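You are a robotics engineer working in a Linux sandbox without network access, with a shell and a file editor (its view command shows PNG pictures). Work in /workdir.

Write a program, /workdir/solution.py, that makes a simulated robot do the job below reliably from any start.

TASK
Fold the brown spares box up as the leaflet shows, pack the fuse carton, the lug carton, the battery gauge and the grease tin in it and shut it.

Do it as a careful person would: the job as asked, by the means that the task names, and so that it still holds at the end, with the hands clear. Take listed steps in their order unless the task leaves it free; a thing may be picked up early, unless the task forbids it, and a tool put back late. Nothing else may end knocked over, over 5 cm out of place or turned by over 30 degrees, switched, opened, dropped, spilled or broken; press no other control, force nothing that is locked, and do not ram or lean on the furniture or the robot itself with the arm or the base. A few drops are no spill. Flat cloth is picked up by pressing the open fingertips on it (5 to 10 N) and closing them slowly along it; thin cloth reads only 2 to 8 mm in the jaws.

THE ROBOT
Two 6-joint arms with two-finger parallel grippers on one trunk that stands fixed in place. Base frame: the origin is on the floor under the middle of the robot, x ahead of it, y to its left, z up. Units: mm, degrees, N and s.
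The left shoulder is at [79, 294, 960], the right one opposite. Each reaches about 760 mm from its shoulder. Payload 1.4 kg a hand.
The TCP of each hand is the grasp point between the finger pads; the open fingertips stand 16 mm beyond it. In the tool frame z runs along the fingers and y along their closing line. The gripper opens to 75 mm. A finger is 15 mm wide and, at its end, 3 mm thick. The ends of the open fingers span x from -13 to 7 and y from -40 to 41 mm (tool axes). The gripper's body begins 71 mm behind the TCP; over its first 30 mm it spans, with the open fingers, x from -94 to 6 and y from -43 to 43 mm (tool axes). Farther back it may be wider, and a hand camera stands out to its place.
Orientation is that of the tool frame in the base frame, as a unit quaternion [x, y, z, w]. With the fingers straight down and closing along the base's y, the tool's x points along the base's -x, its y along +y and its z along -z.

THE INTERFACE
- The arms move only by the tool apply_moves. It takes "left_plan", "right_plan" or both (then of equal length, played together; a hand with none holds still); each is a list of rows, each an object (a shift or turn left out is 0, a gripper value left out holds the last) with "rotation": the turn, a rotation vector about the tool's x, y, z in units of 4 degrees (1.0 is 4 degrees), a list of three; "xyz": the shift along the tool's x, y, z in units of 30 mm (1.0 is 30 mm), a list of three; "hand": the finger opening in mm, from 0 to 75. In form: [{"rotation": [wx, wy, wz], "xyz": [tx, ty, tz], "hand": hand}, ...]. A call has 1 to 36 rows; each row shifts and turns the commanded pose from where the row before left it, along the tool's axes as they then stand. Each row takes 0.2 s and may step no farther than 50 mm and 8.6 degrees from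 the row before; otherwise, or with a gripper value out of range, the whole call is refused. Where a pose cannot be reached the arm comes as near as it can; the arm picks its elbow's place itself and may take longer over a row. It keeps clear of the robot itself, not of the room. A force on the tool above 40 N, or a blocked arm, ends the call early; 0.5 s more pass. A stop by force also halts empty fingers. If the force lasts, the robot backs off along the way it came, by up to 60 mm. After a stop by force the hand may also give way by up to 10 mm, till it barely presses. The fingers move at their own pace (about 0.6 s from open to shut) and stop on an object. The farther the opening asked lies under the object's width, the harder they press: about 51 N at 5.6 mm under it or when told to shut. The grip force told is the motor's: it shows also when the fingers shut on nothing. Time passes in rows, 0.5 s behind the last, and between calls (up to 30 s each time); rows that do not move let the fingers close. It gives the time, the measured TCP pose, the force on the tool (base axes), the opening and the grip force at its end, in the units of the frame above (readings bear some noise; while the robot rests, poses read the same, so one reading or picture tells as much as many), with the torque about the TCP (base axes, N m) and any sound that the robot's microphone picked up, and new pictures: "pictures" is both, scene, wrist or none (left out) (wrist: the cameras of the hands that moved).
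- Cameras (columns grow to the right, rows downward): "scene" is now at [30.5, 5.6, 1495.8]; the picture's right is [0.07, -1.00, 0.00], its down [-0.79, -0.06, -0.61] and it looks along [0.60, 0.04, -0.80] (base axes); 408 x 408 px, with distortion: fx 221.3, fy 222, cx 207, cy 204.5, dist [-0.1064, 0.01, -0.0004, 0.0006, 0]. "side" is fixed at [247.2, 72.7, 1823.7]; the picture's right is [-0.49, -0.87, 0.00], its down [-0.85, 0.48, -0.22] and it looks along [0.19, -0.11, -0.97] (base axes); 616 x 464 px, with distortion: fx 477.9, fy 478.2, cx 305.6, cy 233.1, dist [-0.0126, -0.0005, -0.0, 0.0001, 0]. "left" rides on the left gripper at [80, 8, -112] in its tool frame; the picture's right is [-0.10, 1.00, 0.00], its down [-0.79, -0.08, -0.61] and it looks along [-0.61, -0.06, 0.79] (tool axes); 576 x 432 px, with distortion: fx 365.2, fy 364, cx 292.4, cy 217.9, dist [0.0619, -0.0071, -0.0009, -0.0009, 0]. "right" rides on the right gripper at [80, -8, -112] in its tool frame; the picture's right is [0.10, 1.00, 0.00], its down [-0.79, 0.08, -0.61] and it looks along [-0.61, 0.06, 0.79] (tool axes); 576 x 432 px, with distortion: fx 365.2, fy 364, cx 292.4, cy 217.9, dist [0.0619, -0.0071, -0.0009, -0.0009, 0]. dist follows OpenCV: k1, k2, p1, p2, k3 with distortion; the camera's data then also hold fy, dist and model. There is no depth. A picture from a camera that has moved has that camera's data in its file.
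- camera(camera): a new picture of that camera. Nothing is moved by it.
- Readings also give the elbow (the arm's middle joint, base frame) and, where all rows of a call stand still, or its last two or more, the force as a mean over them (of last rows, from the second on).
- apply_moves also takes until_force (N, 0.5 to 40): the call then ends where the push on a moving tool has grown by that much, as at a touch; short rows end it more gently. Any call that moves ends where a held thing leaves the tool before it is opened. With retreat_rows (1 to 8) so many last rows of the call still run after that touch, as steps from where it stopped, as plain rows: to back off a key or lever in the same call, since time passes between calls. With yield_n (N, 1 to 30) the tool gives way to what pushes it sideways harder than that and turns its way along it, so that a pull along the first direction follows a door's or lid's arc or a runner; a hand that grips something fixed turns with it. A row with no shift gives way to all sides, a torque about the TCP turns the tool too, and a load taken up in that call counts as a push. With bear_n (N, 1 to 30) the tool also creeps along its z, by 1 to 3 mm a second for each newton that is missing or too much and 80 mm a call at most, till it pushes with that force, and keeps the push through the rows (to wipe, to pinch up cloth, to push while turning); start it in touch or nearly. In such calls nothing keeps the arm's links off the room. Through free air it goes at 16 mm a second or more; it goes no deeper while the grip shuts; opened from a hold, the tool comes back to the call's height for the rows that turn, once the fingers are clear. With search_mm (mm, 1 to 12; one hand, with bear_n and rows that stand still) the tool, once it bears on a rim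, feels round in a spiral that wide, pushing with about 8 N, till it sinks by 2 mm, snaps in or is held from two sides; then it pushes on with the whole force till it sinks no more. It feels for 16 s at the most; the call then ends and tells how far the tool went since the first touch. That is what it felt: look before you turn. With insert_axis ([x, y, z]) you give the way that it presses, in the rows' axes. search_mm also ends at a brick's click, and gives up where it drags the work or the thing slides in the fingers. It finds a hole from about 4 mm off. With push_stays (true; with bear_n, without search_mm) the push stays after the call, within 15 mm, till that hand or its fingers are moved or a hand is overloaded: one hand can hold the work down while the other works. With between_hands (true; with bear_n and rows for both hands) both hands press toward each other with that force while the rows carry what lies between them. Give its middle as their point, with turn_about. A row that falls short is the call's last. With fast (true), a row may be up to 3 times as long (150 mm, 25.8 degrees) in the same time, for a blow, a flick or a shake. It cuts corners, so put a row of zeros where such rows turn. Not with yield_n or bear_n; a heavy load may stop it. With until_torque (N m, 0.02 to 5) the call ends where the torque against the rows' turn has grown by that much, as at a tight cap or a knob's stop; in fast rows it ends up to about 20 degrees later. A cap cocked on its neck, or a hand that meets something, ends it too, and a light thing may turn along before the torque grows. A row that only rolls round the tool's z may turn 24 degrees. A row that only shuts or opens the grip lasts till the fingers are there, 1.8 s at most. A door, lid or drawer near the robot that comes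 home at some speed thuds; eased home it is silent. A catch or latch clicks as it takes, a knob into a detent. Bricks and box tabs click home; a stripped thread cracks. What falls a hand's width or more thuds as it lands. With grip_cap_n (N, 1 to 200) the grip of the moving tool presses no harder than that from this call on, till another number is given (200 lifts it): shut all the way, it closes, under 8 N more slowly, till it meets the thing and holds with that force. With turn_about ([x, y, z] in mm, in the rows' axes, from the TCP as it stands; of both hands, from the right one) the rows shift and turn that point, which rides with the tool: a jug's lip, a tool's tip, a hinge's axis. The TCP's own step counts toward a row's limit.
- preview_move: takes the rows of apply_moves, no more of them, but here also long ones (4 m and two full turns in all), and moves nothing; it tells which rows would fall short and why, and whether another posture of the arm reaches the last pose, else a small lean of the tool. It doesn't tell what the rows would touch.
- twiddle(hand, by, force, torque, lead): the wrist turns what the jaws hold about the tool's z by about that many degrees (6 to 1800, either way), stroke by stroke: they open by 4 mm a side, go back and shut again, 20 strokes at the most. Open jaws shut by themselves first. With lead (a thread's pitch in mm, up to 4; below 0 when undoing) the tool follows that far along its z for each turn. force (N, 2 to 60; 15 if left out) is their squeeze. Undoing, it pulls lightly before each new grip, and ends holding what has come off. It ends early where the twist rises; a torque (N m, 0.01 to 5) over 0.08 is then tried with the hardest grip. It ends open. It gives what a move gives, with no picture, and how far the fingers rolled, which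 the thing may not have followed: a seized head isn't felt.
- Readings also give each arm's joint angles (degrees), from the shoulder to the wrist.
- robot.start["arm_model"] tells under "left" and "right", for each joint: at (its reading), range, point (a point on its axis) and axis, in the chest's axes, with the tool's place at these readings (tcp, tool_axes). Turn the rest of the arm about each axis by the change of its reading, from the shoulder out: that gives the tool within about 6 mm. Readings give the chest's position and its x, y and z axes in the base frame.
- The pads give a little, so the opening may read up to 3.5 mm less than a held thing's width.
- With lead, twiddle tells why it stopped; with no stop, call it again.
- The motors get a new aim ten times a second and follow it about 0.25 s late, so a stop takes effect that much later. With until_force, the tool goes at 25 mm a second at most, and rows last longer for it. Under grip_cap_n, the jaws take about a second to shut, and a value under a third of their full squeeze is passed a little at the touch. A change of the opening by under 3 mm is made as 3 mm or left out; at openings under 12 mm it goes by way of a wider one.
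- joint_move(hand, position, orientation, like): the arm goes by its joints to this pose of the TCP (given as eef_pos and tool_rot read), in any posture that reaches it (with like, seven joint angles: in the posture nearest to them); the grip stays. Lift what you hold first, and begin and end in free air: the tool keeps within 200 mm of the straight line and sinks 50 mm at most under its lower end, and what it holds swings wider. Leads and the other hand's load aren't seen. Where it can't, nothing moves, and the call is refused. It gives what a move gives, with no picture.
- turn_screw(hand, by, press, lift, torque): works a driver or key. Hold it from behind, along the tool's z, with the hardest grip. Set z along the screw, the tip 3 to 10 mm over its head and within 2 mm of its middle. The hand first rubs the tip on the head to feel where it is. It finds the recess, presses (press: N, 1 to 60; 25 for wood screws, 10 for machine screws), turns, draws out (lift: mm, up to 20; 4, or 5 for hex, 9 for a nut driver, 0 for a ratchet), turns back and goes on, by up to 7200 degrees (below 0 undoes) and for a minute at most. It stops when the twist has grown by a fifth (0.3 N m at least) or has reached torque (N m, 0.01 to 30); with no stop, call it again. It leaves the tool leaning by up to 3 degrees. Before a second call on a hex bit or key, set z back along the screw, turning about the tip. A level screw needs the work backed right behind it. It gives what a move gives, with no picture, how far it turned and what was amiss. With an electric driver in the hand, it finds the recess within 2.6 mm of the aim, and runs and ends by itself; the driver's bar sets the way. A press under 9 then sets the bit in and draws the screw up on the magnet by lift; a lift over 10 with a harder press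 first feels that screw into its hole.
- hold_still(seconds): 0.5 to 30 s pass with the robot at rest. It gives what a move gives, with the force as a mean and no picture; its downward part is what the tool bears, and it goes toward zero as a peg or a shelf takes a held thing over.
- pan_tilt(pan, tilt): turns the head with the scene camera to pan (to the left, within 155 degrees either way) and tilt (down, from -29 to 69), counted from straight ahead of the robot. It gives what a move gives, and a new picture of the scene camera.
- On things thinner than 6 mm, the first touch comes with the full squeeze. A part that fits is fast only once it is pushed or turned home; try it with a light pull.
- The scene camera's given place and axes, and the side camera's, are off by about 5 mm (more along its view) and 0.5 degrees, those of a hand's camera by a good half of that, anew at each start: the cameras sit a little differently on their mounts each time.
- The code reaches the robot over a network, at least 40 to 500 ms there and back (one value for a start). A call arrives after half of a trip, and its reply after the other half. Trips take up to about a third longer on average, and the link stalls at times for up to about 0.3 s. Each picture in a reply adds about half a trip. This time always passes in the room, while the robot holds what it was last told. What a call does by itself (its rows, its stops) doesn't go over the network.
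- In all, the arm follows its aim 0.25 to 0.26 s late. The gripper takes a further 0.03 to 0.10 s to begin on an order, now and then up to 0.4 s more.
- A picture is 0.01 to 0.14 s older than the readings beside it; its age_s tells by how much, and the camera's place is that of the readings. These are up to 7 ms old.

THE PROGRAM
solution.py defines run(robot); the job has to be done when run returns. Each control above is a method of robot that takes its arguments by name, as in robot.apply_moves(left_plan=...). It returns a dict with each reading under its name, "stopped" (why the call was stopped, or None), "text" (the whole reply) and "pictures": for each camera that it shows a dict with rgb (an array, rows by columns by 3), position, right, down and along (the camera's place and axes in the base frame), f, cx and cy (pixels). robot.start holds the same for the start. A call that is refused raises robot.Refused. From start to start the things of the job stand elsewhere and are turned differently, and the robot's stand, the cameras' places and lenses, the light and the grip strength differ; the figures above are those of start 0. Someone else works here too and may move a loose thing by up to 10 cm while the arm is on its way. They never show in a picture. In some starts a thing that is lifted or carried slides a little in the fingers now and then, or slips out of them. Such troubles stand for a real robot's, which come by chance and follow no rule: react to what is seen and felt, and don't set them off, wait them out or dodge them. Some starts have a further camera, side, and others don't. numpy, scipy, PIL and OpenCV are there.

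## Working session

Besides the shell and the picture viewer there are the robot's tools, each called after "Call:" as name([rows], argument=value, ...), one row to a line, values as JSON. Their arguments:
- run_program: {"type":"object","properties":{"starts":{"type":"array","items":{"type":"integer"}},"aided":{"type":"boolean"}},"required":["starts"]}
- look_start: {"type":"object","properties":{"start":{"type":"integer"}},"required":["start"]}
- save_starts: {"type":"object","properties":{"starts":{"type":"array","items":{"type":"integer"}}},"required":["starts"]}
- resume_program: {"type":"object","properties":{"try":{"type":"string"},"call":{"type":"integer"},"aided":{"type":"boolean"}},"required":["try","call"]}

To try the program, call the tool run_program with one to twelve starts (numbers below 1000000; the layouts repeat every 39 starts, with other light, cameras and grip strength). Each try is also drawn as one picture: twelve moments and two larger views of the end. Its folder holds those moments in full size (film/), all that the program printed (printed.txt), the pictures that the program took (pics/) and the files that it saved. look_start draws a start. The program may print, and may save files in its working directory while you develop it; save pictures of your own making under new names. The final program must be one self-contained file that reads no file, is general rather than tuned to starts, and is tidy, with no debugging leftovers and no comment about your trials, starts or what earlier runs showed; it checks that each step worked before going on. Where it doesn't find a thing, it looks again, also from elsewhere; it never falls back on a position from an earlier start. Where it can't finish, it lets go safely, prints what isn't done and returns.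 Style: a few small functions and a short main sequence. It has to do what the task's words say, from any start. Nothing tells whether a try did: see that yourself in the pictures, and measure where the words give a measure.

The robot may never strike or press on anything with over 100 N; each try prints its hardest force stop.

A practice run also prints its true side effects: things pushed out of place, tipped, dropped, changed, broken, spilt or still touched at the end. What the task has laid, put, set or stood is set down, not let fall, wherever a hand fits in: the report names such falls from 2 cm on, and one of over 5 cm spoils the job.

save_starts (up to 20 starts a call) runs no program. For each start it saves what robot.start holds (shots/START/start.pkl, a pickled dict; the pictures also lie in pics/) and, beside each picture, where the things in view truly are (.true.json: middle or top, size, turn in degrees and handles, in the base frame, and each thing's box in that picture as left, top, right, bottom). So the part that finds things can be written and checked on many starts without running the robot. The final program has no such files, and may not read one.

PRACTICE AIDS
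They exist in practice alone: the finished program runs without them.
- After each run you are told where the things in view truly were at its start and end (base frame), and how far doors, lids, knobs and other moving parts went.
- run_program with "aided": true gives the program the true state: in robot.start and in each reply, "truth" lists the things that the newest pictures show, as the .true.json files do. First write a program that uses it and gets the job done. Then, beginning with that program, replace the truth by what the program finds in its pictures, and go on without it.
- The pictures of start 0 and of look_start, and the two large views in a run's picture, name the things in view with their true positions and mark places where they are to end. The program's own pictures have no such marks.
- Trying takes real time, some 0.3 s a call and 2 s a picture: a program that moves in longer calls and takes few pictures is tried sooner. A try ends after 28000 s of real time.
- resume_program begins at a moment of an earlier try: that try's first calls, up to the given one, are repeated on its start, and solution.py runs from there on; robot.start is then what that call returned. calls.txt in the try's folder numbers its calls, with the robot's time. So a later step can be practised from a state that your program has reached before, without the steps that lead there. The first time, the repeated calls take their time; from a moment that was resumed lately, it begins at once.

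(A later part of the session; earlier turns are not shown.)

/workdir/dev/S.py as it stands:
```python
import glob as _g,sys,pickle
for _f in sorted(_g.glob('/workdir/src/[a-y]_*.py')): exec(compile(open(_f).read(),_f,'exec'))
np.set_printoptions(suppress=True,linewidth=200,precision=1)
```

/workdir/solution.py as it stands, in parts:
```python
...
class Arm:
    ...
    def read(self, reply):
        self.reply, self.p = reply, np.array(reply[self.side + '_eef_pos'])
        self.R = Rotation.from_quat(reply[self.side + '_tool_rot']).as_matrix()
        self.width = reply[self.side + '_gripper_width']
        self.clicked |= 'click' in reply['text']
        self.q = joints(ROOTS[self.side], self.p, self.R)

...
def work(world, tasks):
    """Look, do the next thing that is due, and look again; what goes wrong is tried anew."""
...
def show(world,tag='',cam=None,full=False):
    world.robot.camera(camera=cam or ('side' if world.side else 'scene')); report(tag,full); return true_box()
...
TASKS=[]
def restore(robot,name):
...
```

```bash
cd /workdir && cat src/k_items.py src/l_pack.py src/m_work.py src/n_start.py src/z_main.py
```

```text
# ---------------------------------------------------------------- the items
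# name: length, width and height; its place in the box (x, y, yaw)

ITEMS = {'fuse carton': ((70, 45, 18), (-43, -19, 90)), 'lug carton': ((65, 48, 20), (43, -21, 90)),
         'battery gauge': ((58, 42, 20), (-41, 45, 0)), 'grease tin': ((50, 50, 19), (43, 43, 90))}


def likeness(view, name, pixel):
    """From -3 to 3: how much each pixel has an item's colour; lettering is filled in."""
    red, green, blue = np.moveaxis(view.rgb / (view.rgb.sum(2, keepdims=True) + 30), 2, 0)
    lime = 2 * green - red - blue - .045
    like = {'fuse carton': (red - green - .17) / .11, 'grease tin': least(lime / .04, (red - green - .015) / .025),
            'lug carton': least(lime / .05, (green - red + .01) / .03),
            'battery gauge': np.log((62 + 33 * (1.5 - abs(red - blue) / .04).clip(0, 1)) / (view.rgb.max(2) + 4)) / .35}[name]
    like, letters = (like + 0 * view.brown).clip(-3, 3).astype(np.float32), np.ones((int(3 / pixel) + 5 | 1,) * 2)
    return np.maximum(like, cv2.morphologyEx(np.nan_to_num(like, nan=-3), cv2.MORPH_CLOSE, letters))


class Item:
    """A thing to pack, and where it lies."""

    def __init__(self, name, x, y, yaw, floor=TABLE):
        self.name, self.floor, self.size = name, floor, vec(*ITEMS[name][0])
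        self.x, self.y, self.yaw = self.place = vec(x, y, yaw)
        self.round = self.size[0] == self.size[1]

    def rim(self):
        """Points round the item's outline, and the way out at each."""
        if self.round:
            out = turned(np.arange(0, 360, 10)[:, None] * EZ)[..., 0]
            return out * self.size[0] / 2, out
        out = np.repeat([EX, EY, -EX, -EY], 9, axis=0)
        return (out + cross(EZ, out) * np.tile(np.linspace(-.85, .85, 9), 4)[:, None]) * self.size / 2, out

    def balls(self):
        rim, out = self.rim()
        return with_radii(placed(self.place[None], rim - 9 * out)[0] + (self.floor + 11) * EZ, 11)

    def fitted(self, view, reach, turn=90):
        """The item where its outline best fits a picture, within a reach of this place, and how well (0 to 1)."""
        pixel, turn = norm(view.t - (self.x, self.y, self.floor)) / view.f[0], 0 if self.round else turn
        like, (rim, out), best = likeness(view, self.name, pixel), self.rim(), self.place
        for part in (1, .3, .1, .03):
            steps = np.linspace(-part, part, 13 if part == 1 else 7)
            tried = best + np.array(list(itertools.product(reach * steps, reach * steps, np.unique(turn * steps))))
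            P, n = placed(tried, rim) + self.floor * EZ, placed(tried, out, True)
            P[..., 2] += self.size[2] * (dot(view.t - P, n) < 0)
            d = max(pixel, reach * part / 6, 1)
            inner, near_in, near_out, outer = (sample(like, view.pixels(P + k * d * n)) for k in (-1.3, -.5, .5, 1.3))
            fit = least(inner + .7, (inner - outer) / 1.3, .8).clip(-.3) + .2 * (near_in - near_out).clip(-1, 1)
            score = np.nan_to_num(fit, nan=.3).mean(1)
            best = tried[score.argmax()]
        return Item(self.name, *best, self.floor), score.max()

    def width(self, turn):
        return self.size[int(turn % 180 == 0)]

    def turns(self, width=None):
        """The hand's turns against the item at which the jaws can take it, or take it across this width."""
        return [turn for turn in range(0, 360, 30 if self.round else 90)
                if self.width(turn) < 66 and width in (None, self.width(turn))]

    def grasp(self, way, spare=0, up=0):
        """The hand about the item: turned against it, tilted about the closing line, and wider by spare."""
        turn, tilt = way
        R = turned((self.yaw + turn) * EZ) @ turned(tilt * EY) @ DOWN
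        contact = vec(self.x, self.y, self.floor + 11.5 + 4 * abs(sind(tilt)) + up)
        return Step(contact - R @ vec(-1, 0, 9), R, min(75, self.width(turn) + spare))


def spot_item(view, name, allowed):
    """The best place for an item anywhere on these cells of the table, and how well it fits there."""
    like = likeness(view, name, (view.t[2] - TABLE) / view.f[0])
    like = np.nan_to_num(sample(like, view.pixels(GRID + 14 * EZ)) + .3).clip(0, 1)
    like = cv2.morphologyEx(like, cv2.MORPH_CLOSE, np.ones((7, 7)))
    score, found = (2 * cv2.blur(like, (11, 11)) - 1.5 * cv2.blur(like, (27, 27))) * allowed, []
    for _ in range(5):
        i, j = np.unravel_index(score.argmax(), score.shape)
        found.append(Item(name, *GRID[i, j, :2], 0).fitted(view, 18))
        score[max(i - 12, 0):i + 13, max(j - 12, 0):j + 13] = 0
    return max(found, key=lambda option: option[1])


def find_item(views, table, name, last):
    """An item where it was last seen, or else anywhere in these views; None if it is not seen."""
    options = itertools.chain((last.fitted(view, 12, 30) for view in views[:1] if last),
                              (spot_item(view, name, table.before_leaflet(GRID)) for view in views))
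    return next((item for item, fit in options if fit > .66), None)
def other_items(world, item):
    return np.array([other.balls() for other in world.items.values() if other.name != item.name])


def grasp_rooms(world, item, ways):
    """The room that each arm has to take or set down an item in each of these ways."""
    steps = stack([stack([item.grasp(way, 24, up) for up in (0, 75)]) for way in ways])
    others, hands = other_items(world, item), hand_balls(*steps.parts[:3])
    fixed = 3 * np.minimum(world.box.gap(hands, world.box.flat()), gap(hands, others) + 2)
    return np.array([np.minimum(fixed, arm_room(world, arm, steps, items=others)).min(-1) for arm in world.arms])


def pick(world, arm, name, ways):
    """Take an item in the best of these ways, and lift it; gives the way."""
    for _ in range(4):
        item = world.items[name]
        rooms = grasp_rooms(world, item, ways)[world.arms.index(arm)]
        if rooms.max() < 0:
            break
        way = ways[rooms.argmax()]
        travel(world, arm, item.grasp(way, 40, 75))
        seen = world.look_at(arm, item)
        if norm((seen.place - item.place) * (1, 1, .5)) < 20:
            arm.go(seen.grasp(way, 24, 25), pace=15)
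            arm.go(seen.grasp(way, 24), pace=5)
            arm.grip = 22
            arm.wait(7)
            arm.go(seen.grasp(way, 0, 75), pace=10)
            check_grip(arm, item, way)
            del world.items[name]
            return way
    raise Trouble('the %s could not be picked up' % name)


def check_grip(arm, item, way):
    if abs(arm.width + 1 - item.width(way[0])) > 5:
        raise Trouble('the %s is not in the fingers' % item.name)


def held_shift(world, arm, item, way):
    """How far a carried item has slid from the middle of the jaws."""
    check_grip(arm, item, way)
    shift = arm.pose().p - item.grasp(way).p
    held = Item(item.name, *(item.place + shift * (1, 1, 0)), item.floor + shift[2])
    seen, fit = held.fitted(HandView(arm), 14, 6)
    along = turned((item.yaw + way[0]) * EZ)[:, 0]
    print(' held', (seen.place - held.place).round(), '%.2f' % fit, arm.width, end='')
    return along * ((seen.place - held.place) @ along) * (fit > .42)


def set_down(arm, item, way, slid):
    """Lower a held item till it stands, and let go."""
    item = Item(item.name, *(item.place - slid), item.floor)
    arm.go(item.grasp(way, 0, 75), item.grasp(way, 0, 28), pace=12)
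    arm.go(item.grasp(way, 0, -2), pace=4)
    check_grip(arm, item, way)
    standing = arm.pose().p[2] < arm.step.p[2] + 12
    if standing:
        arm.grip = 0
        arm.go(item.grasp(way, 10), pace=3)
        arm.wait(2)
    arm.go(item.grasp(way, 10, 30), item.grasp(way, 10, 75), pace=12)
    return standing


class Pack(Task):
    """Carry an item to its place in the box."""
    touches, TILTS = ['base'], (0, 15, -15, 30, -30)

    def __init__(self, world, name, after):
        self.world, self.name, self.after = world, name, after
        self.item = self.berth(Box(0, 0, 0))
        self.ways = [(.2 * abs(tilt), (turn - self.item.yaw, tilt)) for turn in (90, 270) for tilt in self.TILTS]

    def __str__(self):
        return 'packing the ' + self.name

    def done(self, box):
        return self.name in self.world.packed

    def berth(self, box):
        x, y, yaw = ITEMS[self.name][1]
        return Item(self.name, *box.at(x, y)[:2], box.yaw + yaw, TABLE + 2 * HALF)

    def path(self, box, way):
        return [self.berth(box).grasp(way, 10, up) for up in (75, 30, 0)]

    def picks(self, way):
        return [(turn, way[1]) for turn in self.item.turns(self.item.width(way[0]))]

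    def limits(self, world, places):
        return np.transpose([grasp_rooms(world, world.items[self.name], self.picks(way)).max(1) for _, way in self.ways])

    def awkward(self, item):
        return grasp_rooms(self.world, item, self.picks(self.ways[0][1])).max() < AMPLE

    def holds_already(self, item):
        """Whether the item lies in the box: at its place, or where no hand can get at it."""
        box = self.world.box
        off, place = item.place - self.berth(box).place, (vec(item.x, item.y, 0) - box.t) @ box.R
        return (abs(place[:2]) < (85, 62)).all() and (norm(off[:2]) < 12 or self.awkward(item))

    def do(self, world, arm, way, _):
        pick(world, arm, self.name, self.picks(way))
        travel(world, arm, self.path(world.box, way)[0], 25)
        for _ in range(3):
            berth = self.berth(world.look(arm))
            if set_down(arm, berth, way, held_shift(world, arm, berth, way)):
                break
        else:
            raise Trouble('the %s does not go into the box' % self.name)
        arm.go(berth.grasp(way, 40, 75))
        seen, fit = berth.fitted(HandView(arm), 20, 20)
        print(' packed', ((seen.place - berth.place) @ world.box.R).round(), '%.2f' % fit, end='')
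        if fit > .42:
            world.packed.add(self.name)


def set_aside(world, arm, ways, there, way):
    pick(world, arm, there.name, ways)
    travel(world, arm, there.grasp(way, 0, 75), 25)
    set_down(arm, there, way, ZERO)
    park(world, arm)


def drawing_near(world, item):
    """A move that draws an item toward an arm and away from the box, or None."""
    top, root = vec(item.x, item.y, TABLE + item.size[2]), ROOTS['left' if item.y > world.box.y else 'right']
    shifts, others = 80 * turned(np.arange(0, 360, 20)[:, None] * EZ)[..., 0], other_items(world, item)
    ends = with_radii(top + shifts, 40)[:, None]
    merit = least(world.box.gap(ends), gap(ends, others) + 50, top[0] + shifts[:, 0] - world.table.edge, 110)
    shift = shifts[np.argmax(merit - norm(top + shifts - root).clip(480))]
    grip = best_tow(world, top[None], shift, others)
    return grip and partial(tow, world, *grip, shift)


def clearing(world, item, path):
    """A move that takes an item within easy reach and out of the way of the box on this path, or None."""
    ways = [(turn, tilt) for turn in item.turns() for tilt in (0, 15, -15, 30, -30, 45, -45)]
    rooms = grasp_rooms(world, item, ways)
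    if rooms.max() < ENOUGH:
        return drawing_near(world, item)
    i, k = np.unravel_index((rooms - [.3 * abs(tilt) for _, tilt in ways] + 99 * (rooms >= ENOUGH)).argmax(), rooms.shape)
    arm, ways = world.arms[i], [(turn, ways[k][1]) for turn in item.turns(item.width(ways[k][0]))]
    spots = GRID[::8, ::8][world.free[::8, ::8]]
    clear = world.box.moved(0, 0, 0).gap(unplaced(path, with_radii(spots, 46)[None])[:, :, None]).min(0)
    clear = np.minimum(clear, gap(with_radii(spots, 0)[:, None], other_items(world, item)))
    merit = np.minimum(clear, 150) + .3 * abs(spots[:, 1]) - abs(norm((spots - arm.root)[:, :2]) - 380)
    for need, spot in itertools.product((AMPLE, ENOUGH), [spots[k] for k in np.argsort(-merit) if clear[k] > 55][:15]):
        for yaw in range(0, 180, 30):
            there = Item(item.name, *spot[:2], yaw)
            room = grasp_rooms(world, there, ways)[i]
            if room.max() > need and (need < AMPLE or not Pack(world, item.name, []).awkward(there)):
                return partial(set_aside, world, arm, ways, there, ways[room.argmax()])


def all_tasks(world):
    turns = (120, .15), (135, .2), (148, .3), (155, 1)
    lifts = [Pinch(('side', s), 48, 35, 24) for s in (1, -1)]
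    sides = [Wall(lift.name, 85, [lift], turns) for lift in lifts]
    ears = [Ear((name, s), 78, sides) for name in ('front ear', 'back ear') for s in (1, -1)]
    top = TopPinch(ears[:2])
    front = Roll([top])
    starts = [Pinch(name, 39.2, 33, 15, [front]) for name in (('wing', 1), ('wing', -1), 'flap')]
    wings = [Wall(start.name, 82, [start], turns) for start in starts[:2]]
    lift = Lift(ears + starts + wings)
    back = Raise([lift])
    packs = [Pack(world, name, [back]) for name in ITEMS]
    return lifts + sides + ears + [top, front] + starts + wings + [lift, back] + packs + [Shut(packs)]
# ---------------------------------------------------------------- the job

class World:
    """The robot, and what it knows of the things before it."""

    def __init__(self, robot):
        self.robot, self.arms = robot, [Arm(robot, side) for side in ROOTS]
        for arm in self.arms:
            arm.pair = self.arms
        self.gains = self.head = self.table = self.box = self.free = None
        self.items, self.packed, self.heading, self.before, self.rng = {}, set(), [], {}, np.random.default_rng(0)

    def other(self, arm):
        return self.arms[arm is self.arms[0]]

    def view(self, arm=None):
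        """A new picture of a hand's camera, or else the head's, with the arms blanked out."""
        view = HandView(arm) if arm else View(shoot(self.robot, 'scene'), self.gains)
        view.table_edge = self.table.edge
        if self.head and not arm:
            view.R, view.t = self.head
        for other in self.arms:
            if other is not arm:
                view.hide(other.balls(other.pose()))
        return view

    def views(self):
        return [self.view()] + [self.view(arm) for arm in self.arms]

    def more_views(self):
        """Pictures from hands held over the box."""
        views = []
        for arm in self.arms:
            for step in viewpoints(self, arm, 3):
                travel(self, arm, step)
                views.append(self.view(arm))
            park(self, arm)
        return views

    def survey(self):
        """Find the box, its folds and the items anew, with the arms parked."""
        views = self.views()
        box = find_box(views, self.table, self.box, self.before) or find_box(self.views(), self.table, self.box, self.before)
        if not box:
            raise Trouble('the box cannot be made out')
        self.box, self.before = box, {}
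        for name in [name for name in ITEMS if name not in self.packed]:
            last = self.items.get(name)
            item = find_item(views, self.table, name, last) or last or find_item(self.more_views(), self.table, name, last)
            if not item:
                raise Trouble('the %s is nowhere to be seen' % name)
            self.items[name] = item
            if Pack(self, name, []).holds_already(item):
                self.packed.add(self.items.pop(name).name)
        self.free = free_cells(views[0], self.table, self.item_balls())

    def look(self, arm):
        """The box's place as a hand close to it sees it."""
        raised = {name: 2 for name, angle in self.box.angles.items() if abs(angle) > 3}
        seen = fit_box([self.view(arm)], self.box, (2.5, .6), (1, .2), raised, (24, 16, 10, 6, 4, 3))
        if agrees(seen):
            self.box = self.box.moved(*seen.place)
        elif not agrees(fit_box([self.view()], self.box, (1, .3), (1, .1), reaches=(2, 2))):
            raise Trouble('the box is not where it was')
        return self.box

    def look_at(self, arm, item):
        """Where a loose item lies, as the hand over it sees it."""
        view = HandView(arm)
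        seen, fit = item.fitted(view, 24, 45)
        if fit < .7:
            seen, fit = spot_item(view, item.name, norm(GRID[..., :2] - item.place[:2]) < 150)
        print(' look_at', (seen.place - item.place).round(), '%.2f' % fit, end='')
        if fit < .55:
            del self.items[item.name]
            raise Trouble('the %s is not where it was' % item.name)
        self.items[item.name] = seen = Item(item.name, seen.x, seen.y, item.yaw + wrap(2 * (seen.yaw - item.yaw)) / 2 * (not item.round))
        return seen

    def item_balls(self):
        return np.array([(item.x, item.y, TABLE - 8, 46) for item in self.items.values()]).reshape(-1, 4)


def go_home(world):
    """From the start's posture, straight to where the arms are parked."""
    paths = {arm: np.linspace(arm.angles(arm.step), arm.angles(arm.home), 9)[1:] for arm in world.arms}
    play({arm: [Step(*chain(arm.root, q)[:2], 75) for q in path] for arm, path in paths.items()}, 32)


def let_go(world):
    """Open the hands, lift them clear and park them."""
    for arm in world.arms:
        if norm(arm.step.p - arm.home.p) > 10:
            arm.grip, opening = 0, min(75, arm.width + 16 * (arm.width > 1))
            for distance, pace in ((0, 12), (25, 12), (25, 30)):
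                with suppress(Trouble):
                    arm.go(arm.step.back(distance).but(.4 * distance * EZ, opening), pace=pace)
    park(world, *world.arms)


def perform(world, task, i, k, hold):
    arm, holder = world.arms[i], world.arms[1 - i]
    world.heading, task.tried = [], task.tried + ((i, k),)
    world.before = {name: world.box.angles[name] for name in task.result}
    if hold:
        press_down(world, holder, hold)
    task.do(world, arm, task.ways[k][1], hold)
    world.box = world.box.bent(task.result)
    park(world, arm)
    if holder.step.force.any():
        lift_off(holder)
    park(world, holder)


def moves(world, tasks):
    """What could be done next, best first: a task that is due, or moving a thing so that one can be done."""
    due, start = [task for task in tasks if task.ready()], vec(*world.box.place)
    for task in due:
        plan = best_plan(world, world.box, task, ENOUGH)
        yield plan and partial(perform, world, task, *plan)
    for task in due:
        if isinstance(task, Pack) and task.awkward(world.items[task.name]):
            yield clearing(world, world.items[task.name], start[None])
    places = np.array([*world.heading, *open_places(world)])
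    goals = itertools.tee(itertools.chain(world.heading, itertools.islice(good_places(world, tasks, places), 14)))
    shoves = []
    for legs, goal in ((legs, goal) for legs, some in zip((2, 3), goals) for goal in some):
        leg = first_leg(world, goal, places, legs)
        if leg:
            blocking = list(itertools.compress(world.items.values(), slide_rooms(world, start, leg[0][None])[1][0]))
            world.heading = [goal] if blocking or (leg[0] != goal).any() else []
            yield clearing(world, blocking[0], slide_paths(world, start, leg[0][None], 7)[0]) if blocking else leg[1]
            shoves.append(leg[1])
    world.heading = []
    yield from shoves


def unfinished(world, tasks):
    """The tasks that are neither seen to be done nor overtaken by a later one that is."""
    for task in reversed(tasks):
        task.finished = task.done(world.box) or any(later.finished for later in tasks if task in later.after)
    return [task for task in tasks if not task.finished]


def work(world, tasks):
    """Look, do the next thing that is due, and look again; what goes wrong is tried anew."""
    for _ in range(120):
        world.survey()
        pending = unfinished(world, tasks)
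        if not pending or any(len(task.tried) >= task.tries for task in pending):
            return
        move = next(filter(None, moves(world, pending)), None)
        if not move:
            raise Trouble('the arms cannot reach for ' + str(pending[0]))
        note(world, move)
        try:
            move()
        except Trouble as trouble:
            print(' again:', trouble, end='')
            let_go(world)
def find_blank(world):
    """Find the flat blank in the head's picture, and set that camera's pose by it."""
    for _ in range(3):
        world.head = None
        view = world.view()
        rough = locate(view, world.table, Box(400, 0, 0), range(-180, 180, 3))
        world.box = fit_box([view], rough, (10, 3), (5, .5), reaches=(8, 6, 4, 3, 3))
        world.head = view.R, view.t
        if agrees(world.box) and world.box.support > 120:
            return
    raise Trouble('the blank is not to be seen')


def prepare(world):
    """Find the table, the blank and the items, and learn where the arms truly are."""
    picture = shoot(world.robot, 'scene')
    world.gains = white_balance(picture)
    world.table = Table(View(picture, world.gains))
    find_blank(world)
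    view = world.view()
    world.items = {name: item for name in ITEMS for item in [find_item([view], world.table, name, None)] if item}
    for arm in world.arms:
        arm.gains = white_balance(shoot(world.robot, arm.side))
        for _ in range(3):
            lay = vec(*world.box.place)
            misfit = calibrate(world, arm)
            world.box = find_box([world.view()], world.table, world.box, {}) or world.box
            if misfit < 1.5 and slide_length(lay, vec(*world.box.place)) < 6:
                break
        else:
            raise Trouble('the %s arm could not be calibrated' % arm.side)
def run(robot):
    world = World(robot)
    tasks = all_tasks(world)
    try:
        go_home(world)
        prepare(world)
        work(world, tasks)
    except Trouble as trouble:
        print('Stopped:', trouble)
    try:
        let_go(world)
    except Trouble as trouble:
        print('The arms could not be parked:', trouble)
    left = [str(task) for task in tasks if not task.finished]
    print('Not done: ' + ', '.join(left) if left else 'The box is folded, packed and shut.')
```

```bash
cd /workdir && cat dev/common.py dev/t14.py dev/o1.py dev/build.py dev/q dev/off.py
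```

```text
import pickle,os,time
np.set_printoptions(suppress=True,linewidth=200,precision=1)
SHORT={'inner wall':'iw','wall top':'wt','front wall':'fw','right front ear':'rfe','left front ear':'lfe','right back ear':'rbe','left back ear':'lbe','right side':'rs','left side':'ls','back wall':'bw','lid':'lid','lid flap':'flap','right lid wing':'rw','left lid wing':'lw'}
KEY={'iw':'inner','wt':'top','fw':'front','rfe':('front ear',1),'lfe':('front ear',-1),'rbe':('back ear',1),'lbe':('back ear',-1),'rs':('side',1),'ls':('side',-1),'bw':'back','lid':'lid','flap':'flap','rw':('wing',1),'lw':('wing',-1)}
ITEM_NAMES=('fuse carton','lug carton','battery gauge','grease tin')
def things(o):
    t=o.get('truth'); t=t if isinstance(t,list) else t['things']
    return {x['name'].replace('brown spares box','').strip():x for x in t}
LAST={}; SEEN={}
def mine(t):
    a,b=LAST.get('frame',(ZERO,ZERO)); d=wrap(b[2]-a[2]); return b+turned(d*EZ)@vec(*(t['centre'][:2]-a[:2]),0)+EZ*(t['yaw']+d-b[2])
def true_box():
    T=LAST; return Box(*mine(T['']),{KEY[v]:T[k]['now'] for k,v in SHORT.items() if k in T})
PLACE=[ZERO]
def report(tag='',full=False):
    T=LAST; now={v:round(T[k]['now']) for k,v in SHORT.items() if k in T}; p=vec(*T['']['centre'][:2],T['']['yaw'])
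    ch=[f"{v}={a}" for v,a in now.items() if abs(a-SEEN.get(v,0))>1.5 or full and a]; SEEN.update({v:a for v,a in now.items() if abs(a-SEEN.get(v,0))>1.5})
    if norm((p-PLACE[0])*(1,1,2))>3 or full: ch.insert(0,'%d,%d,%d'%tuple(p)); PLACE[0]=p
    print(' %s[%s%s]'%(tag,' '.join(ch),' tilt%s'%T['']['tilt'] if T['']['tilt'] else ''),end='')
def show(world,tag='',cam=None,full=False):
    world.robot.camera(camera=cam or ('side' if world.side else 'scene')); report(tag,full); return true_box()
def packed_view(view):
    pic=view.pic
    return dict(pic={**pic,'rgb':cv2.imencode('.png',pic['rgb'])[1]},R=view.start[0],t=view.start[1],hidden=np.packbits(np.isnan(view.brown)),gains=view.gains,side=view.side)
def keep(world,kind,views,old,before,**more):
    b=true_box()
    pickle.dump(dict(kind=kind,views=[packed_view(v) for v in views],prior=(old.place,old.angles),true=(b.place,b.angles),before=before,found=(world.box.place,world.box.angles),
        items={n:mine(LAST[n]) for n in ITEM_NAMES if n in LAST},doing=getattr(world,'doing',''),table=world.table.__dict__,**more),open('look_%04d.pkl'%world.robot.n,'wb'))
def extra(o,n=150):
    return ' | '.join(l for l in o['text'].split('\n') if not l.startswith(('time','left_','right_','chest','head','left joints','right joints','stops so far')))[:n]
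def say(arm,box,tag=''):
    s=arm.pose(); print(tag,arm.side[0],'tip',(s.tip()-box.t)@box.R,'err',(s.tip()-arm.step.tip())@box.R,turn_of(s.R@arm.step.R.T)@box.R,'w %.1f'%arm.width,'g%.0f'%arm.reply[arm.side+'_gripper_force'],extra(arm.reply),end='')
def describe(world,move):
    f,a=move.func,move.args
    if f is perform:
        _,task,i,k,h=a; arm,way=world.arms[i],task.ways[k][1]; return 'DO %s %s %s %s'%(task,arm.side[0],np.hstack(way).round().astype(int),'' if h is None else ((h.tip()-world.box.t)@world.box.R).round())
    if f is slide: return 'SLIDE %s %s %s'%(a[2].side[0],a[1].name[1],a[-1][-1].round())
    if f is tow: return 'TOW %s %s %s'%(a[1].side[0],a[2].tip().round(),a[3].round())
    return 'ASIDE %s %s'%(a[3].name,a[3].place)
def note(world,move):
    world.doing=describe(world,move); print('\n%d t%.0f'%(world.robot.n,max(a.reply['time'] for a in world.arms)),world.doing,end='')
    if getattr(world,'auto',None): save(world)
def near_yaw(b,old): return b.moved(b.x,b.y,old.yaw+wrap(b.yaw-old.yaw)) if old else b
def probe(world,arm,box,rear,helper,short=None):
    robot=world.robot
    robot.camera(camera='side' if world.side else 'scene')
    T=LAST; b=true_box(); s=arm.pose(); at=lambda p:((p-b.t)@b.R)[1:].round()
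    print('\n  %d'%robot.n,' '.join('%s%.0f'%(SHORT[k]*(k in robot.fresh) or '?',T[k]['now']) for k in ('back wall','lid','lid flap')),'box',((b.t-box.t)@box.R)[:2].round(),'%.0f'%wrap(b.yaw-box.yaw),
        'A',at(s.tip(-rear)),at(s.tip(rear)),'B',at(helper.pose().tip()),'edge',at(b.at(0,307,HALF,'flap')),'' if short is None else short.round(),end='')
RealWorld=World
class World(RealWorld):
    shot=[]
    def __init__(s,robot):
        RealWorld.__init__(s,robot); s.side='side' in robot.start['pictures']; s.auto=True
    def view(s,arm=None):
        v=RealWorld.view(s,arm); v.pic=s.robot.pic; v.start=v.R,v.t; v.gains=arm.gains if arm else s.gains; v.side=arm and arm.side; s.shot=s.shot[-11:]+[v]; return v
    def look(s,arm):
        s.shot=[]; old=s.box
        try: return RealWorld.look(s,arm)
        finally: keep(s,'look',s.shot,old,s.before); d=(s.box.t-true_box().t)@s.box.R; print(' L%d,%d%s'%(round(d[0]),round(d[1]),'?'*(len(s.shot)-1)),end='')
    def survey(s):
        s.shot=[]; old,before=s.box,s.before
        try: RealWorld.survey(s)
        finally:
            keep(s,'survey',s.shot,old,before); report(); t=true_box(); b=s.box; d=(b.t-t.t)@b.R; dy=wrap(b.yaw-t.yaw)
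            off=['%s=%.0f'%(v,b.angles[k]) for v,k in KEY.items() if abs(b.angles[k]-t.angles[k])>5 or k in before and v not in('iw',) and len(before)==1 and abs(b.angles[k]-t.angles[k])>3]
            if norm(d[:2])>4 or abs(dy)>1.5: off.insert(0,'e%.0f,%.0f,%.0f'%(d[0],d[1],dy))
            for n,i in s.items.items():
                if n in LAST and norm((i.place-mine(LAST[n]))[:2])>14: off.append('%s off %.0f'%(n[:3],norm((i.place-mine(LAST[n]))[:2])))
            if len(s.shot)>3: off.append('views%d'%len(s.shot))
            if off: print(' {%s}'%' '.join(off),end='')
_calibrate=calibrate
def calibrate(world,arm):
    m=_calibrate(world,arm); print(' cal %s %.2f'%(arm.side[0],m),end=''); return m
class Counted:
    def __init__(s,r): s.r=r; s.n=0; s.bad=0; s.start=r.start; s.Refused=r.Refused
    def __getattr__(s,k):
        f=getattr(s.r,k)
        def g(**kw):
            s.n+=1; o=f(**kw)
            if k=='camera':
                s.pic=o['pictures'][kw['camera']]
                if o.get('truth'): s.fresh=things(o); LAST.update(s.fresh)
            if o.get('stopped') or (k!='preview_move' and 'out of reach' in o.get('text','')) or 'leant' in o.get('text',''):
                left='left the tool' in (o.get('stopped') or ''); print(' ~' if left else ' !!%d %s'%(s.n,extra(o,150).replace('approached as far as the arm can','').replace('the force on the tool passed its limit at','').replace('(the readings are from after the stop)','').split('; the comm')[0]),end=''); s.bad+=not left; assert s.bad<15
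            for sound in ('click','thud','crack'):
                if sound in o.get('text',''): print(' *'+sound,end='')
            return o
        return g
def save(world):
    r=world.robot; d=[{k:(v.parts if isinstance(v,Step) else v) for k,v in a.__dict__.items() if k not in('robot','path','pair')} for a in world.arms]
    for x in d: x['reply']={k:v for k,v in x['reply'].items() if k!='pictures'}
    os.makedirs('/workdir/dev/ck',exist_ok=True); b=world.box
    W=dict(gains=world.gains,side=world.side,head=world.head,packed=world.packed,heading=world.heading)
    pickle.dump((d,dict(LAST),r.n,world.table.__dict__,W,(b.place,b.angles),{n:i.place for n,i in world.items.items()},[t.tried for t in TASKS]),open('/workdir/dev/ck/%s_%d.pkl'%(os.path.basename(os.getcwd()).replace('_start','s'),r.n),'wb'))
TASKS=[]
def restore(robot,name):
    d,last,n,T,W,box,items,tried=pickle.load(open('/workdir/dev/ck/%s.pkl'%name,'rb')); LAST.update(last); robot.n=n
    w=World.__new__(World); w.robot=robot; w.arms=[]; w.before={}; w.rng=np.random.default_rng(n); w.auto=True; w.table=Table.__new__(Table); w.table.__dict__.update(T); w.__dict__.update(W)
    w.box=Box(*box[0],box[1]); w.items={n:Item(n,*p) for n,p in items.items()}
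    for x in d:
        a=Arm.__new__(Arm); a.__dict__.update(x); a.robot=robot; a.step=Step(*x['step']); a.home=Step(*x['home']); a.parked=a.balls(a.home,HAND_OUTLINE)[2:]; w.arms.append(a); a.pair=w.arms
    TASKS[:]=all_tasks(w)
    for t,k in zip(TASKS,tried): t.tried=k
    return w
def begin(robot):
    w=World(robot); TASKS[:]=all_tasks(w); go_home(w); prepare(w); t=vec(*true_box().place); LAST['frame']=t,vec(*w.box.place); print(' frame',(w.box.place-t).round(1),'edge',w.table.edge,end=''); return w
def run(robot):
    try: trial(Counted(robot))
    except Exception:
        import traceback; traceback.print_exc(file=__import__('sys').stdout)
    print('\n'*2500)
def trial(robot):
    w=begin(robot); count=[0]
    def limited(world,move,f=note):
        f(world,move); count[0]+=move.func is not perform
        assert count[0]<26 and (move.func is not perform or len(move.args[1].tried)<(8 if isinstance(move.args[1],Pinch) else 2))
    globals()['note']=limited
    work(w,TASKS); print(); show(w,'end',full=True)
# offline dry run of the planner on the saved layouts
exec(open('S.py').read()); import u,time
exec(open('common.py').read())
class Rb:
    def __init__(s,st): s.start={**st,'text':''}
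SHAKE=None
def make(s):
    st=u.start(s); w=World(Rb(st)); pic=st['pictures']['scene']; v=View(pic,white_balance(pic))
    for a in w.arms:
        B=a.balls(a.pose()); B[-6:,3]=55; v.hide(B); a.step=a.home
        if SHAKE: a.root=ROOTS[a.side]+SHAKE.normal(size=3)*(13,6,2)-5*EX; a.offset=SHAKE.normal(size=6)*(.6,.6,.4,2.5,2,3)+(0,-.9,-.6,0,0,0)
    w.table=Table(v); tr=u.truth(s); tb=tr['brown spares box']; w.box=Box(*tb['centre'][:2],tb['yaw'])
    w.items={n:Item(n,*tr[n]['centre'][:2],tr[n]['yaw']) for n in ITEM_NAMES if n in tr}; return w
def effect(t,way,rng=np.random.default_rng(0)):
    if isinstance(t,Pinch): return {t.name:t.goal+5}
    if isinstance(t,Wall):
        return {t.name:rng.uniform(88,94),**({(e,t.name[1]):-30 for e in('front ear','back ear')} if t.name[0]=='side' else {})}
    if isinstance(t,Ear): return {t.name:rng.uniform(81,92)}
    if isinstance(t,Roll): return dict(front=90,top=81,inner=98)
    if isinstance(t,Lift): return dict(back=19,flap=46)
    if isinstance(t,Shut): return dict(back=88,lid=92,flap=87)
    if isinstance(t,Raise): return dict(back=40,lid=7)
    t.world.packed.add(t.name); del t.world.items[t.name]; return {}
def free(w):
    g=GRID.reshape(-1,3); ok=(w.box.gap(with_radii(g,48)[:,None])>0)&(abs(g[:,1])<480)&(g[:,0]>np.where(abs(g[:,1])>350,max(400,w.table.edge+58),w.table.edge+58))&w.table.before_leaflet(g+60*EX)
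    w.free=ok.reshape(GRID.shape[:2])
def dry(s):
    globals()['SHAKE']=np.random.default_rng(s); w=make(s%39); log=[]; t0=time.time(); rng=np.random.default_rng(s); nd=0; tasks=all_tasks(w)
    try:
        for it in range(N):
            P=unfinished(w,tasks)
            if not P: break
            free(w); m=next(filter(None,moves(w,P)),None)
            if not m: raise Trouble(str(P[0]))
            f,a=m.func,m.args
            if f is perform:
                t=a[1]; way=t.ways[a[3]][1]; log.append({Raise:'U',Pack:'K'}.get(type(t),type(t).__name__[0]) if not(isinstance(t,Ear) and way[2]*t.s*t.f<0) else 'e'); w.box=w.box.bent(effect(t,way))
            elif f is set_aside: w.items[a[3].name]=a[3]; log.append('(%s %d,%d)'%(a[3].name[:3],a[3].x,a[3].y))
            elif f is tow and a[2].tip()[2]>TABLE+10:
                it=min(w.items.values(),key=lambda i:norm(i.place[:2]-a[2].tip()[:2])); w.items[it.name]=Item(it.name,*(it.place+a[3])); log.append('(TOW %s %d,%d)'%(it.name[:3],it.x,it.y))
            else:
                nd+=1; p=a[-1][-1] if f is slide else vec(*w.box.place)+a[3]; log.append(('T' if f is tow else '.')+('[%d,%d,%d]'%tuple(p) if V else ''))
                w.box=w.box.moved(*(p+rng.normal(size=3)*(4,4,1.5)))
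        else: log.append('LOOP')
    except Trouble as e: log.append(' FAIL '+str(e)[:30])
    globals()['W']=w
    print(s,'e%d'%w.table.edge,'%.0fs'%(time.time()-t0),'nd%d'%nd,''.join(log),flush=True)
N=50; V=len(sys.argv)<5
if __name__=='__main__':
    for s in map(int,sys.argv[1:]): dry(s)
import glob,sys
parts=[open(f).read().strip('\n') for f in sorted(glob.glob('/workdir/src/[a-y]_*.py'))]
parts+=[open(f).read().strip('\n') for f in (['/workdir/dev/common.py',sys.argv[1]] if len(sys.argv)>1 else ['/workdir/src/z_main.py'])]
open('/workdir/solution.py','w').write('\n\n\n'.join(parts)+'\n')
#!/bin/bash
# q RUN START [width]
/workdir/dev/p ${3:-170} $1_start$2 | grep -v '^ *File\|^ *\^\|^ *~\|^ *[a-z_]*(.*)$\|Traceback\|try: trial\|assert count\|^left 1\|^right 1' | sed 's/DO //; s/lifting the/P/; s/folding the/F/; s/again: a move was cut short: stopped in row [0-9]* ([a-z]* hand): the force[^[]*/AGAIN /; s/stopped in row/row/; s/\. / /g'
exec(open('/workdir/dev/o1.py').read().split("if __name__")[0])
import glob
def offline(ck,survey=None):
    w=restore(Rb({}),ck)
    for a in w.arms: a.step=a.home
    if survey:
        d=pickle.load(open(survey,'rb')); w.box=Box(*d['found'][0],d['found'][1])
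    free(w); return w
def last_survey(run): return [f for f in sorted(glob.glob('/workdir/runs/%s/look_*.pkl'%run)) if pickle.load(open(f,'rb'))['kind']=='survey'][-1]
```

```bash
cd /workdir && cat > dev/t27.py <<'EOF'
def trial(robot):
    w=restore(robot,'070s12_688'); count=[0]
    def limited(world,move,f=note):
        f(world,move); count[0]+=move.func is not perform
        assert count[0]<6 and (move.func is not perform or len(move.args[1].tried)<2)
    globals()['note']=limited
    work(w,TASKS); print(); show(w,'end',full=True)
EOF
python3 dev/build.py dev/t27.py && python3 -c "import ast;ast.parse(open('solution.py').read())" && cd dev && (OMP_NUM_THREADS=1 nohup python3 o1.py $(seq 0 38) > /tmp/o1a.txt 2>&1 &) ; sleep 1; cat /workdir/dev/mock.py; tail -5 /workdir/runs/070_start12/calls.txt; sed -n 686,692p /workdir/runs/070_start12/calls.txt | cut -c1-200
```

```text
# smoke test: an ideal robot, no physics
import sys
src=open('o1.py').read().split("if __name__")[0]; exec(src)
class Mock:
    class Refused(Exception): pass
    def __init__(s,st):
        s.start={**st,'text':''}; s.n=0; s.t=0; s.P={k:(vec(*st[k+'_eef_pos']),Rotation.from_quat(st[k+'_tool_rot']).as_matrix()) for k in ROOTS}; s.w={k:75. for k in ROOTS}; s.thick=3
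    def reply(s):
        s.n+=1; o=dict(stopped=None,text='click',time=s.t)
        for k,(p,R) in s.P.items(): o[k+'_eef_pos']=p; o[k+'_tool_rot']=Rotation.from_matrix(R).as_quat(); o[k+'_gripper_width']=max(s.w[k],s.thick)
        return o
    def apply_moves(s,**kw):
        for k in ROOTS:
            for r in kw.get(k+'_plan',[]):
                p,R=s.P[k]; k3=1+2*kw['fast']; assert norm(vec(*r['xyz']))*30<=50*k3 and norm(vec(*r.get('rotation',ZERO)))*4<=8.6*k3; s.P[k]=p+R@vec(*r['xyz'])*30,R@turned(4*vec(*r.get('rotation',ZERO))); s.w[k]=r.get('hand',s.w[k]); assert 0<=s.w[k]<=75
        s.t+=.2*max(len(kw.get(k+'_plan',[])) for k in ROOTS)+.7; return s.reply()
    def hold_still(s,seconds): s.t+=seconds; return s.reply()
    def joint_move(s,hand,position,orientation): return s.reply()
    def camera(s,camera): return dict(pictures={camera:s.start['pictures'][camera]})
def smoke(st):
    w0=make(st); w=World(Mock(u.start(st))); w.table,w.box,w.items=w0.table,w0.box,w0.items; w.gains=1; go_home(w)
    w.look=lambda arm:w.box; w.look_at=lambda arm,item:item
    globals()['check_grip']=lambda *a:None; globals()['probe']=lambda *a:None; globals()['held_shift']=lambda *a:ZERO
    tasks=all_tasks(w)
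    for it in range(60):
        P=unfinished(w,tasks)
        if not P: break
        free(w); m=next(filter(None,moves(w,P)),None); f,a=m.func,m.args
        try: m()
        except Trouble as e: print(describe(w,m),e); let_go(w)
        if f is perform and isinstance(a[1],Pack): w.packed.add(a[1].name)
        if f is perform and isinstance(a[1],Pinch): w.box=w.box.bent({a[1].name:a[1].goal+3})
        if f is set_aside: w.items[a[3].name]=a[3]
        if f is tow:
            if a[2].tip()[2]>TABLE+10: i=min(w.items.values(),key=lambda i:norm(i.place[:2]-a[2].tip()[:2])); w.items[i.name]=Item(i.name,*(i.place+a[3]))
            else: w.box=w.box.moved(*(vec(*w.box.place)+a[3]))
    print(st,'left',len(P),'t',round(w.robot.t),'calls',w.robot.n)
for st in sys.argv[1:]: smoke(int(st))
775 1787.1 s apply_moves
776 1791.7 s apply_moves
777 1791.8 s camera
778 1791.9 s camera
779 1792.0 s camera
686 1665.5 s camera
687 1665.6 s camera
688 1665.7 s camera
689 1670.3 s apply_moves
690 1670.4 s camera
691 1672.3 s apply_moves
692 1674.2 s apply_moves
```

Call:
resume_program(try="070_start12", call=688, aided=true)

```text
start 12: the program ran to its end; ended at 1738 s after 52 calls; force stops 0; side effects: none; picture: runs/071_start12/film.png
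truly, at the start (base frame, mm): brown spares box middle [452.0, -10.0, 741.0], turned 160.0 degrees; fuse carton middle [320.0, 346.0, 749.0], turned -150.0 degrees; brown spares box inside top [451.0, -12.0, 743.0], turned 160.0 degrees; lug carton middle [531.0, 390.0, 750.0], turned 166.0 degrees; battery gauge middle [582.0, -325.0, 750.0], turned -118.0 degrees; grease tin middle [401.0, -422.0, 749.0], turned 86.0 degrees; brown spares box right front ear middle [373.0, 126.0, 741.0], turned to -0.0 degrees (shut 90.0, open 0.0); brown spares box right side middle [338.0, 30.0, 741.0], turned to 0.0 degrees (shut 90.0, open 0.0); brown spares box front wall middle [486.0, 85.0, 741.0], turned to -0.0 degrees (shut 90.0, open 0.0); brown spares box wall top middle [495.0, 110.0, 741.0], turned to -0.0 degrees (shut 90.0, open 0.0); brown spares box inner wall middle [504.0, 136.0, 741.0], turned to 0.0 degrees (shut 90.0, open 0.0); brown spares box right back ear middle [305.0, -64.0, 741.0], turned to 0.0 degrees (shut 90.0, open 0.0); brown spares box lid flap middle [355.0, -281.0, 741.0], turned to 0.0 degrees (shut 90.0, open 0.0); brown spares box back wall middle [418.0, -105.0, 741.0], turned to -0.0 degrees (shut 90.0, open 0.0); brown spares box right lid wing middle [281.0, -161.0, 741.0], turned to 0.0 degrees (shut 90.0, open 0.0); brown spares box left front ear middle [600.0, 46.0, 741.0], turned to -0.0 degrees (shut 90.0, open 0.0)
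truly, at the end (base frame, mm): brown spares box middle [409.0, 16.0, 741.0], turned 174.0 degrees; fuse carton middle [456.0, 32.0, 752.0], turned 84.0 degrees; brown spares box inside top [409.0, 14.0, 743.0], turned 174.0 degrees; lug carton middle [366.0, 42.0, 753.0], turned 84.0 degrees; battery gauge middle [446.0, -35.0, 753.0], turned -6.0 degrees; grease tin middle [360.0, -21.0, 752.0], turned 140.0 degrees; brown spares box lid flap middle [403.0, -42.0, 932.0], turned to 29.4 degrees (shut 90.0, open 0.0); brown spares box lid middle [400.0, -73.0, 849.0], turned to 52.5 degrees (shut 90.0, open 0.0); brown spares box wall top middle [416.0, 89.0, 790.0], turned to 80.6 degrees (shut 90.0, open 0.0); brown spares box right front ear middle [348.0, 95.0, 766.0], turned to 89.6 degrees (shut 90.0, open 0.0); brown spares box right lid wing middle [311.0, -46.0, 847.0], turned to 92.8 degrees (shut 90.0, open 0.0); brown spares box front wall middle [416.0, 92.0, 766.0], turned to 89.5 degrees (shut 90.0, open 0.0); brown spares box inner wall middle [415.0, 85.0, 767.0], turned to 98.4 degrees (shut 90.0, open 0.0); brown spares box left lid wing middle [494.0, -63.0, 847.0], turned to 89.4 degrees (shut 90.0, open 0.0); brown spares box back wall middle [400.0, -75.0, 760.0], turned to 51.5 degrees (shut 90.0, open 0.0); brown spares box right back ear middle [332.0, -51.0, 766.0], turned to 88.2 degrees (shut 90.0, open 0.0)
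truly, parts that move: brown spares box right front ear turns from 90 (shut) to 0 (open) degrees: -0 at the start, -52.7 to 155 on the way, 89.6 at the end; brown spares box right side turns from 90 (shut) to 0 (open) degrees: 0 at the start, 0 to 154.4 on the way, 89 at the end; brown spares box front wall turns from 90 (shut) to 0 (open) degrees: -0 at the start, -0.8 to 90.6 on the way, 89.5 at the end; brown spares box wall top turns from 90 (shut) to 0 (open) degrees: -0 at the start, -0 to 98.3 on the way, 80.6 at the end; brown spares box inner wall turns from 90 (shut) to 0 (open) degrees: 0 at the start, 0 to 111.4 on the way, 98.4 at the end; brown spares box right back ear turns from 90 (shut) to 0 (open) degrees: 0 at the start, -53.1 to 152.8 on the way, 88.2 at the end; brown spares box lid flap turns from 90 (shut) to 0 (open) degrees: 0 at the start, 0 to 87.1 on the way, 29.4 at the end; brown spares box back wall turns from 90 (shut) to 0 (open) degrees: -0 at the start, -2.5 to 90.5 on the way, 51.5 at the end
```

```bash
cd /workdir && dev/q 071 12 250; cat /tmp/o1a.txt
```

```text
 [409,15,174 iw=98 wt=81 fw=90 rfe=90 lfe=90 rbe=90 lbe=90 rs=89 ls=90 bw=40 lid=9 flap=46 rw=93 lw=90]
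691 t1665 shutting the lid r [ 0 -1 0] [ 32 -20 22.] L-2,-1 L-2,1
 701 bw90 lid38 ?46 box [ 2 -1.] 0 A [ 33 104.] [87 79.] B [-23 22.] edge [-53 164.] 
 705 bw90 lid38 flap46 box [ 2 -1.] 0 A [ 34 104.] [87 79.] B [-125 136.] edge [-53 165.] L-3,-1
 708 bw90 lid69 flap46 box [ 2 -1.] 0 A [12 73.] [67 53.] B [-125 136.] edge [-94 82.] 
 710 bw90 lid70 flap46 box [3 1.] 0 A [14 72.] [65 53.] B [-125 137.] edge [-94 79.] 
 713 bw90 lid78 flap46 box [3 1.] 0 A [13 71.] [64 52.] B [-81 94.] edge [-97 54.] [ 0 -0 3.]
 715 bw90 lid84 flap46 box [3 1.] 0 A [14 71.] [64 51.] B [-67 92.] edge [-96 39.] [ -3 -11 -1.]
 717 bw90 lid85 flap45 box [3 1.] 0 A [13 71.] [64 51.] B [-55 89.] edge [-97 36.] [ -4 -17 -3.]
 719 bw90 lid85 flap45 box [3 1.] 0 A [13 70.] [64 51.] B [-44 86.] edge [-97 36.] [ -7 -24 -6.]
 721 bw90 lid85 flap45 box [3 1.] 0 A [12 69.] [64 51.] B [-40 84.] edge [-97 36.] [ -6 -24 -7.]
 723 bw90 lid85 flap44 box [3 1.] 0 A [12 69.] [64 51.] B [-46 78.] edge [-97 36.] [ -5 -19 -1.]
 725 bw90 lid85 flap44 box [3 1.] 0 A [11 65.] [64 51.] B [-45 73.] edge [-97 36.] [ -4 -21 -6.]
 727 bw90 lid85 flap44 box [3 1.] 0 A [11 65.] [64 51.] B [-50 68.] edge [-97 36.] [ -4 -15 -1.]
 729 bw90 lid85 flap43 box [3 1.] 0 A [10 62.] [64 51.] B [-50 60.] edge [-97 37.] [ -5 -16 -3.]
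 731 bw90 lid85 flap40 box [ 3 -0.] 0 A [11 61.] [65 51.] B [-80 64.] edge [-98 37.] 
 raise Trouble('the arms cannot reach for ' + str(pending[0]))
<run_path>.Trouble: the arms cannot reach for shutting the lid
0 e274 50s nd6 TPW.PWE.ee.ETRPW..PPWLUKKKKS
1 e198 68s nd6 P.PWWE.eeTRPP.EPW.WL..UKKKKS
2 e266 83s nd9 (lug 416,448)TPW.PWE.E.E.eTRPPW..PW.LUKKK.(bat 416,-416)KS
3 e198 60s nd4 P.PW.(gre 544,416).. FAIL folding the left side
4 e314 36s nd6 (lug 544,448)(bat 416,-448)TPW..PWEe.eETRPPW..PWLUKKKKS
5 e230 87s nd7 PW..PWe.E.eeTRPPPW.W..LUKKKKS
6 e194 46s nd4 PW(gre 416,-448).PWee.EETRPPPW..WLUKK(fus 416,448)K(bat 416,-448)KS
7 e226 49s nd5 PPW.WE.ee.ETRPPW.P.WLUKKKKS
8 e238 84s nd7 TPW.P.We.EET.ERPPW.PW.LUKKKKS
9 e274 44s nd7 (bat 416,-448)(gre 512,-384)TPW.PWe.E.e.ETRPPW..PWLUKKKKS
10 e282 70s nd10 TPW.PWE.ee.ETRP.PW..PW..L.UKKKKS
11 e230 136s nd8 PPW.W.eE.E(gre 512,416).ETRPPW.P..WL.UKKKKS
12 e234 56s nd7 (gre 544,-448)TPPW.WeE...eETRPPPW.W.LUKKKKS
13 e210 47s nd4 PPW(bat 416,-448)(gre 512,-416)..WeeE.ETRPPPW.WLUKKKKS
14 e190 35s nd5 (bat 416,-448)TPPWWE.eEeTRPPPW.WL.UKK(gre 416,-256)K.KS
15 e326 38s nd6 (bat 416,-448)TPW.PW.eEETR.ePPW..PWLUKKK(lug 416,416)KS
```

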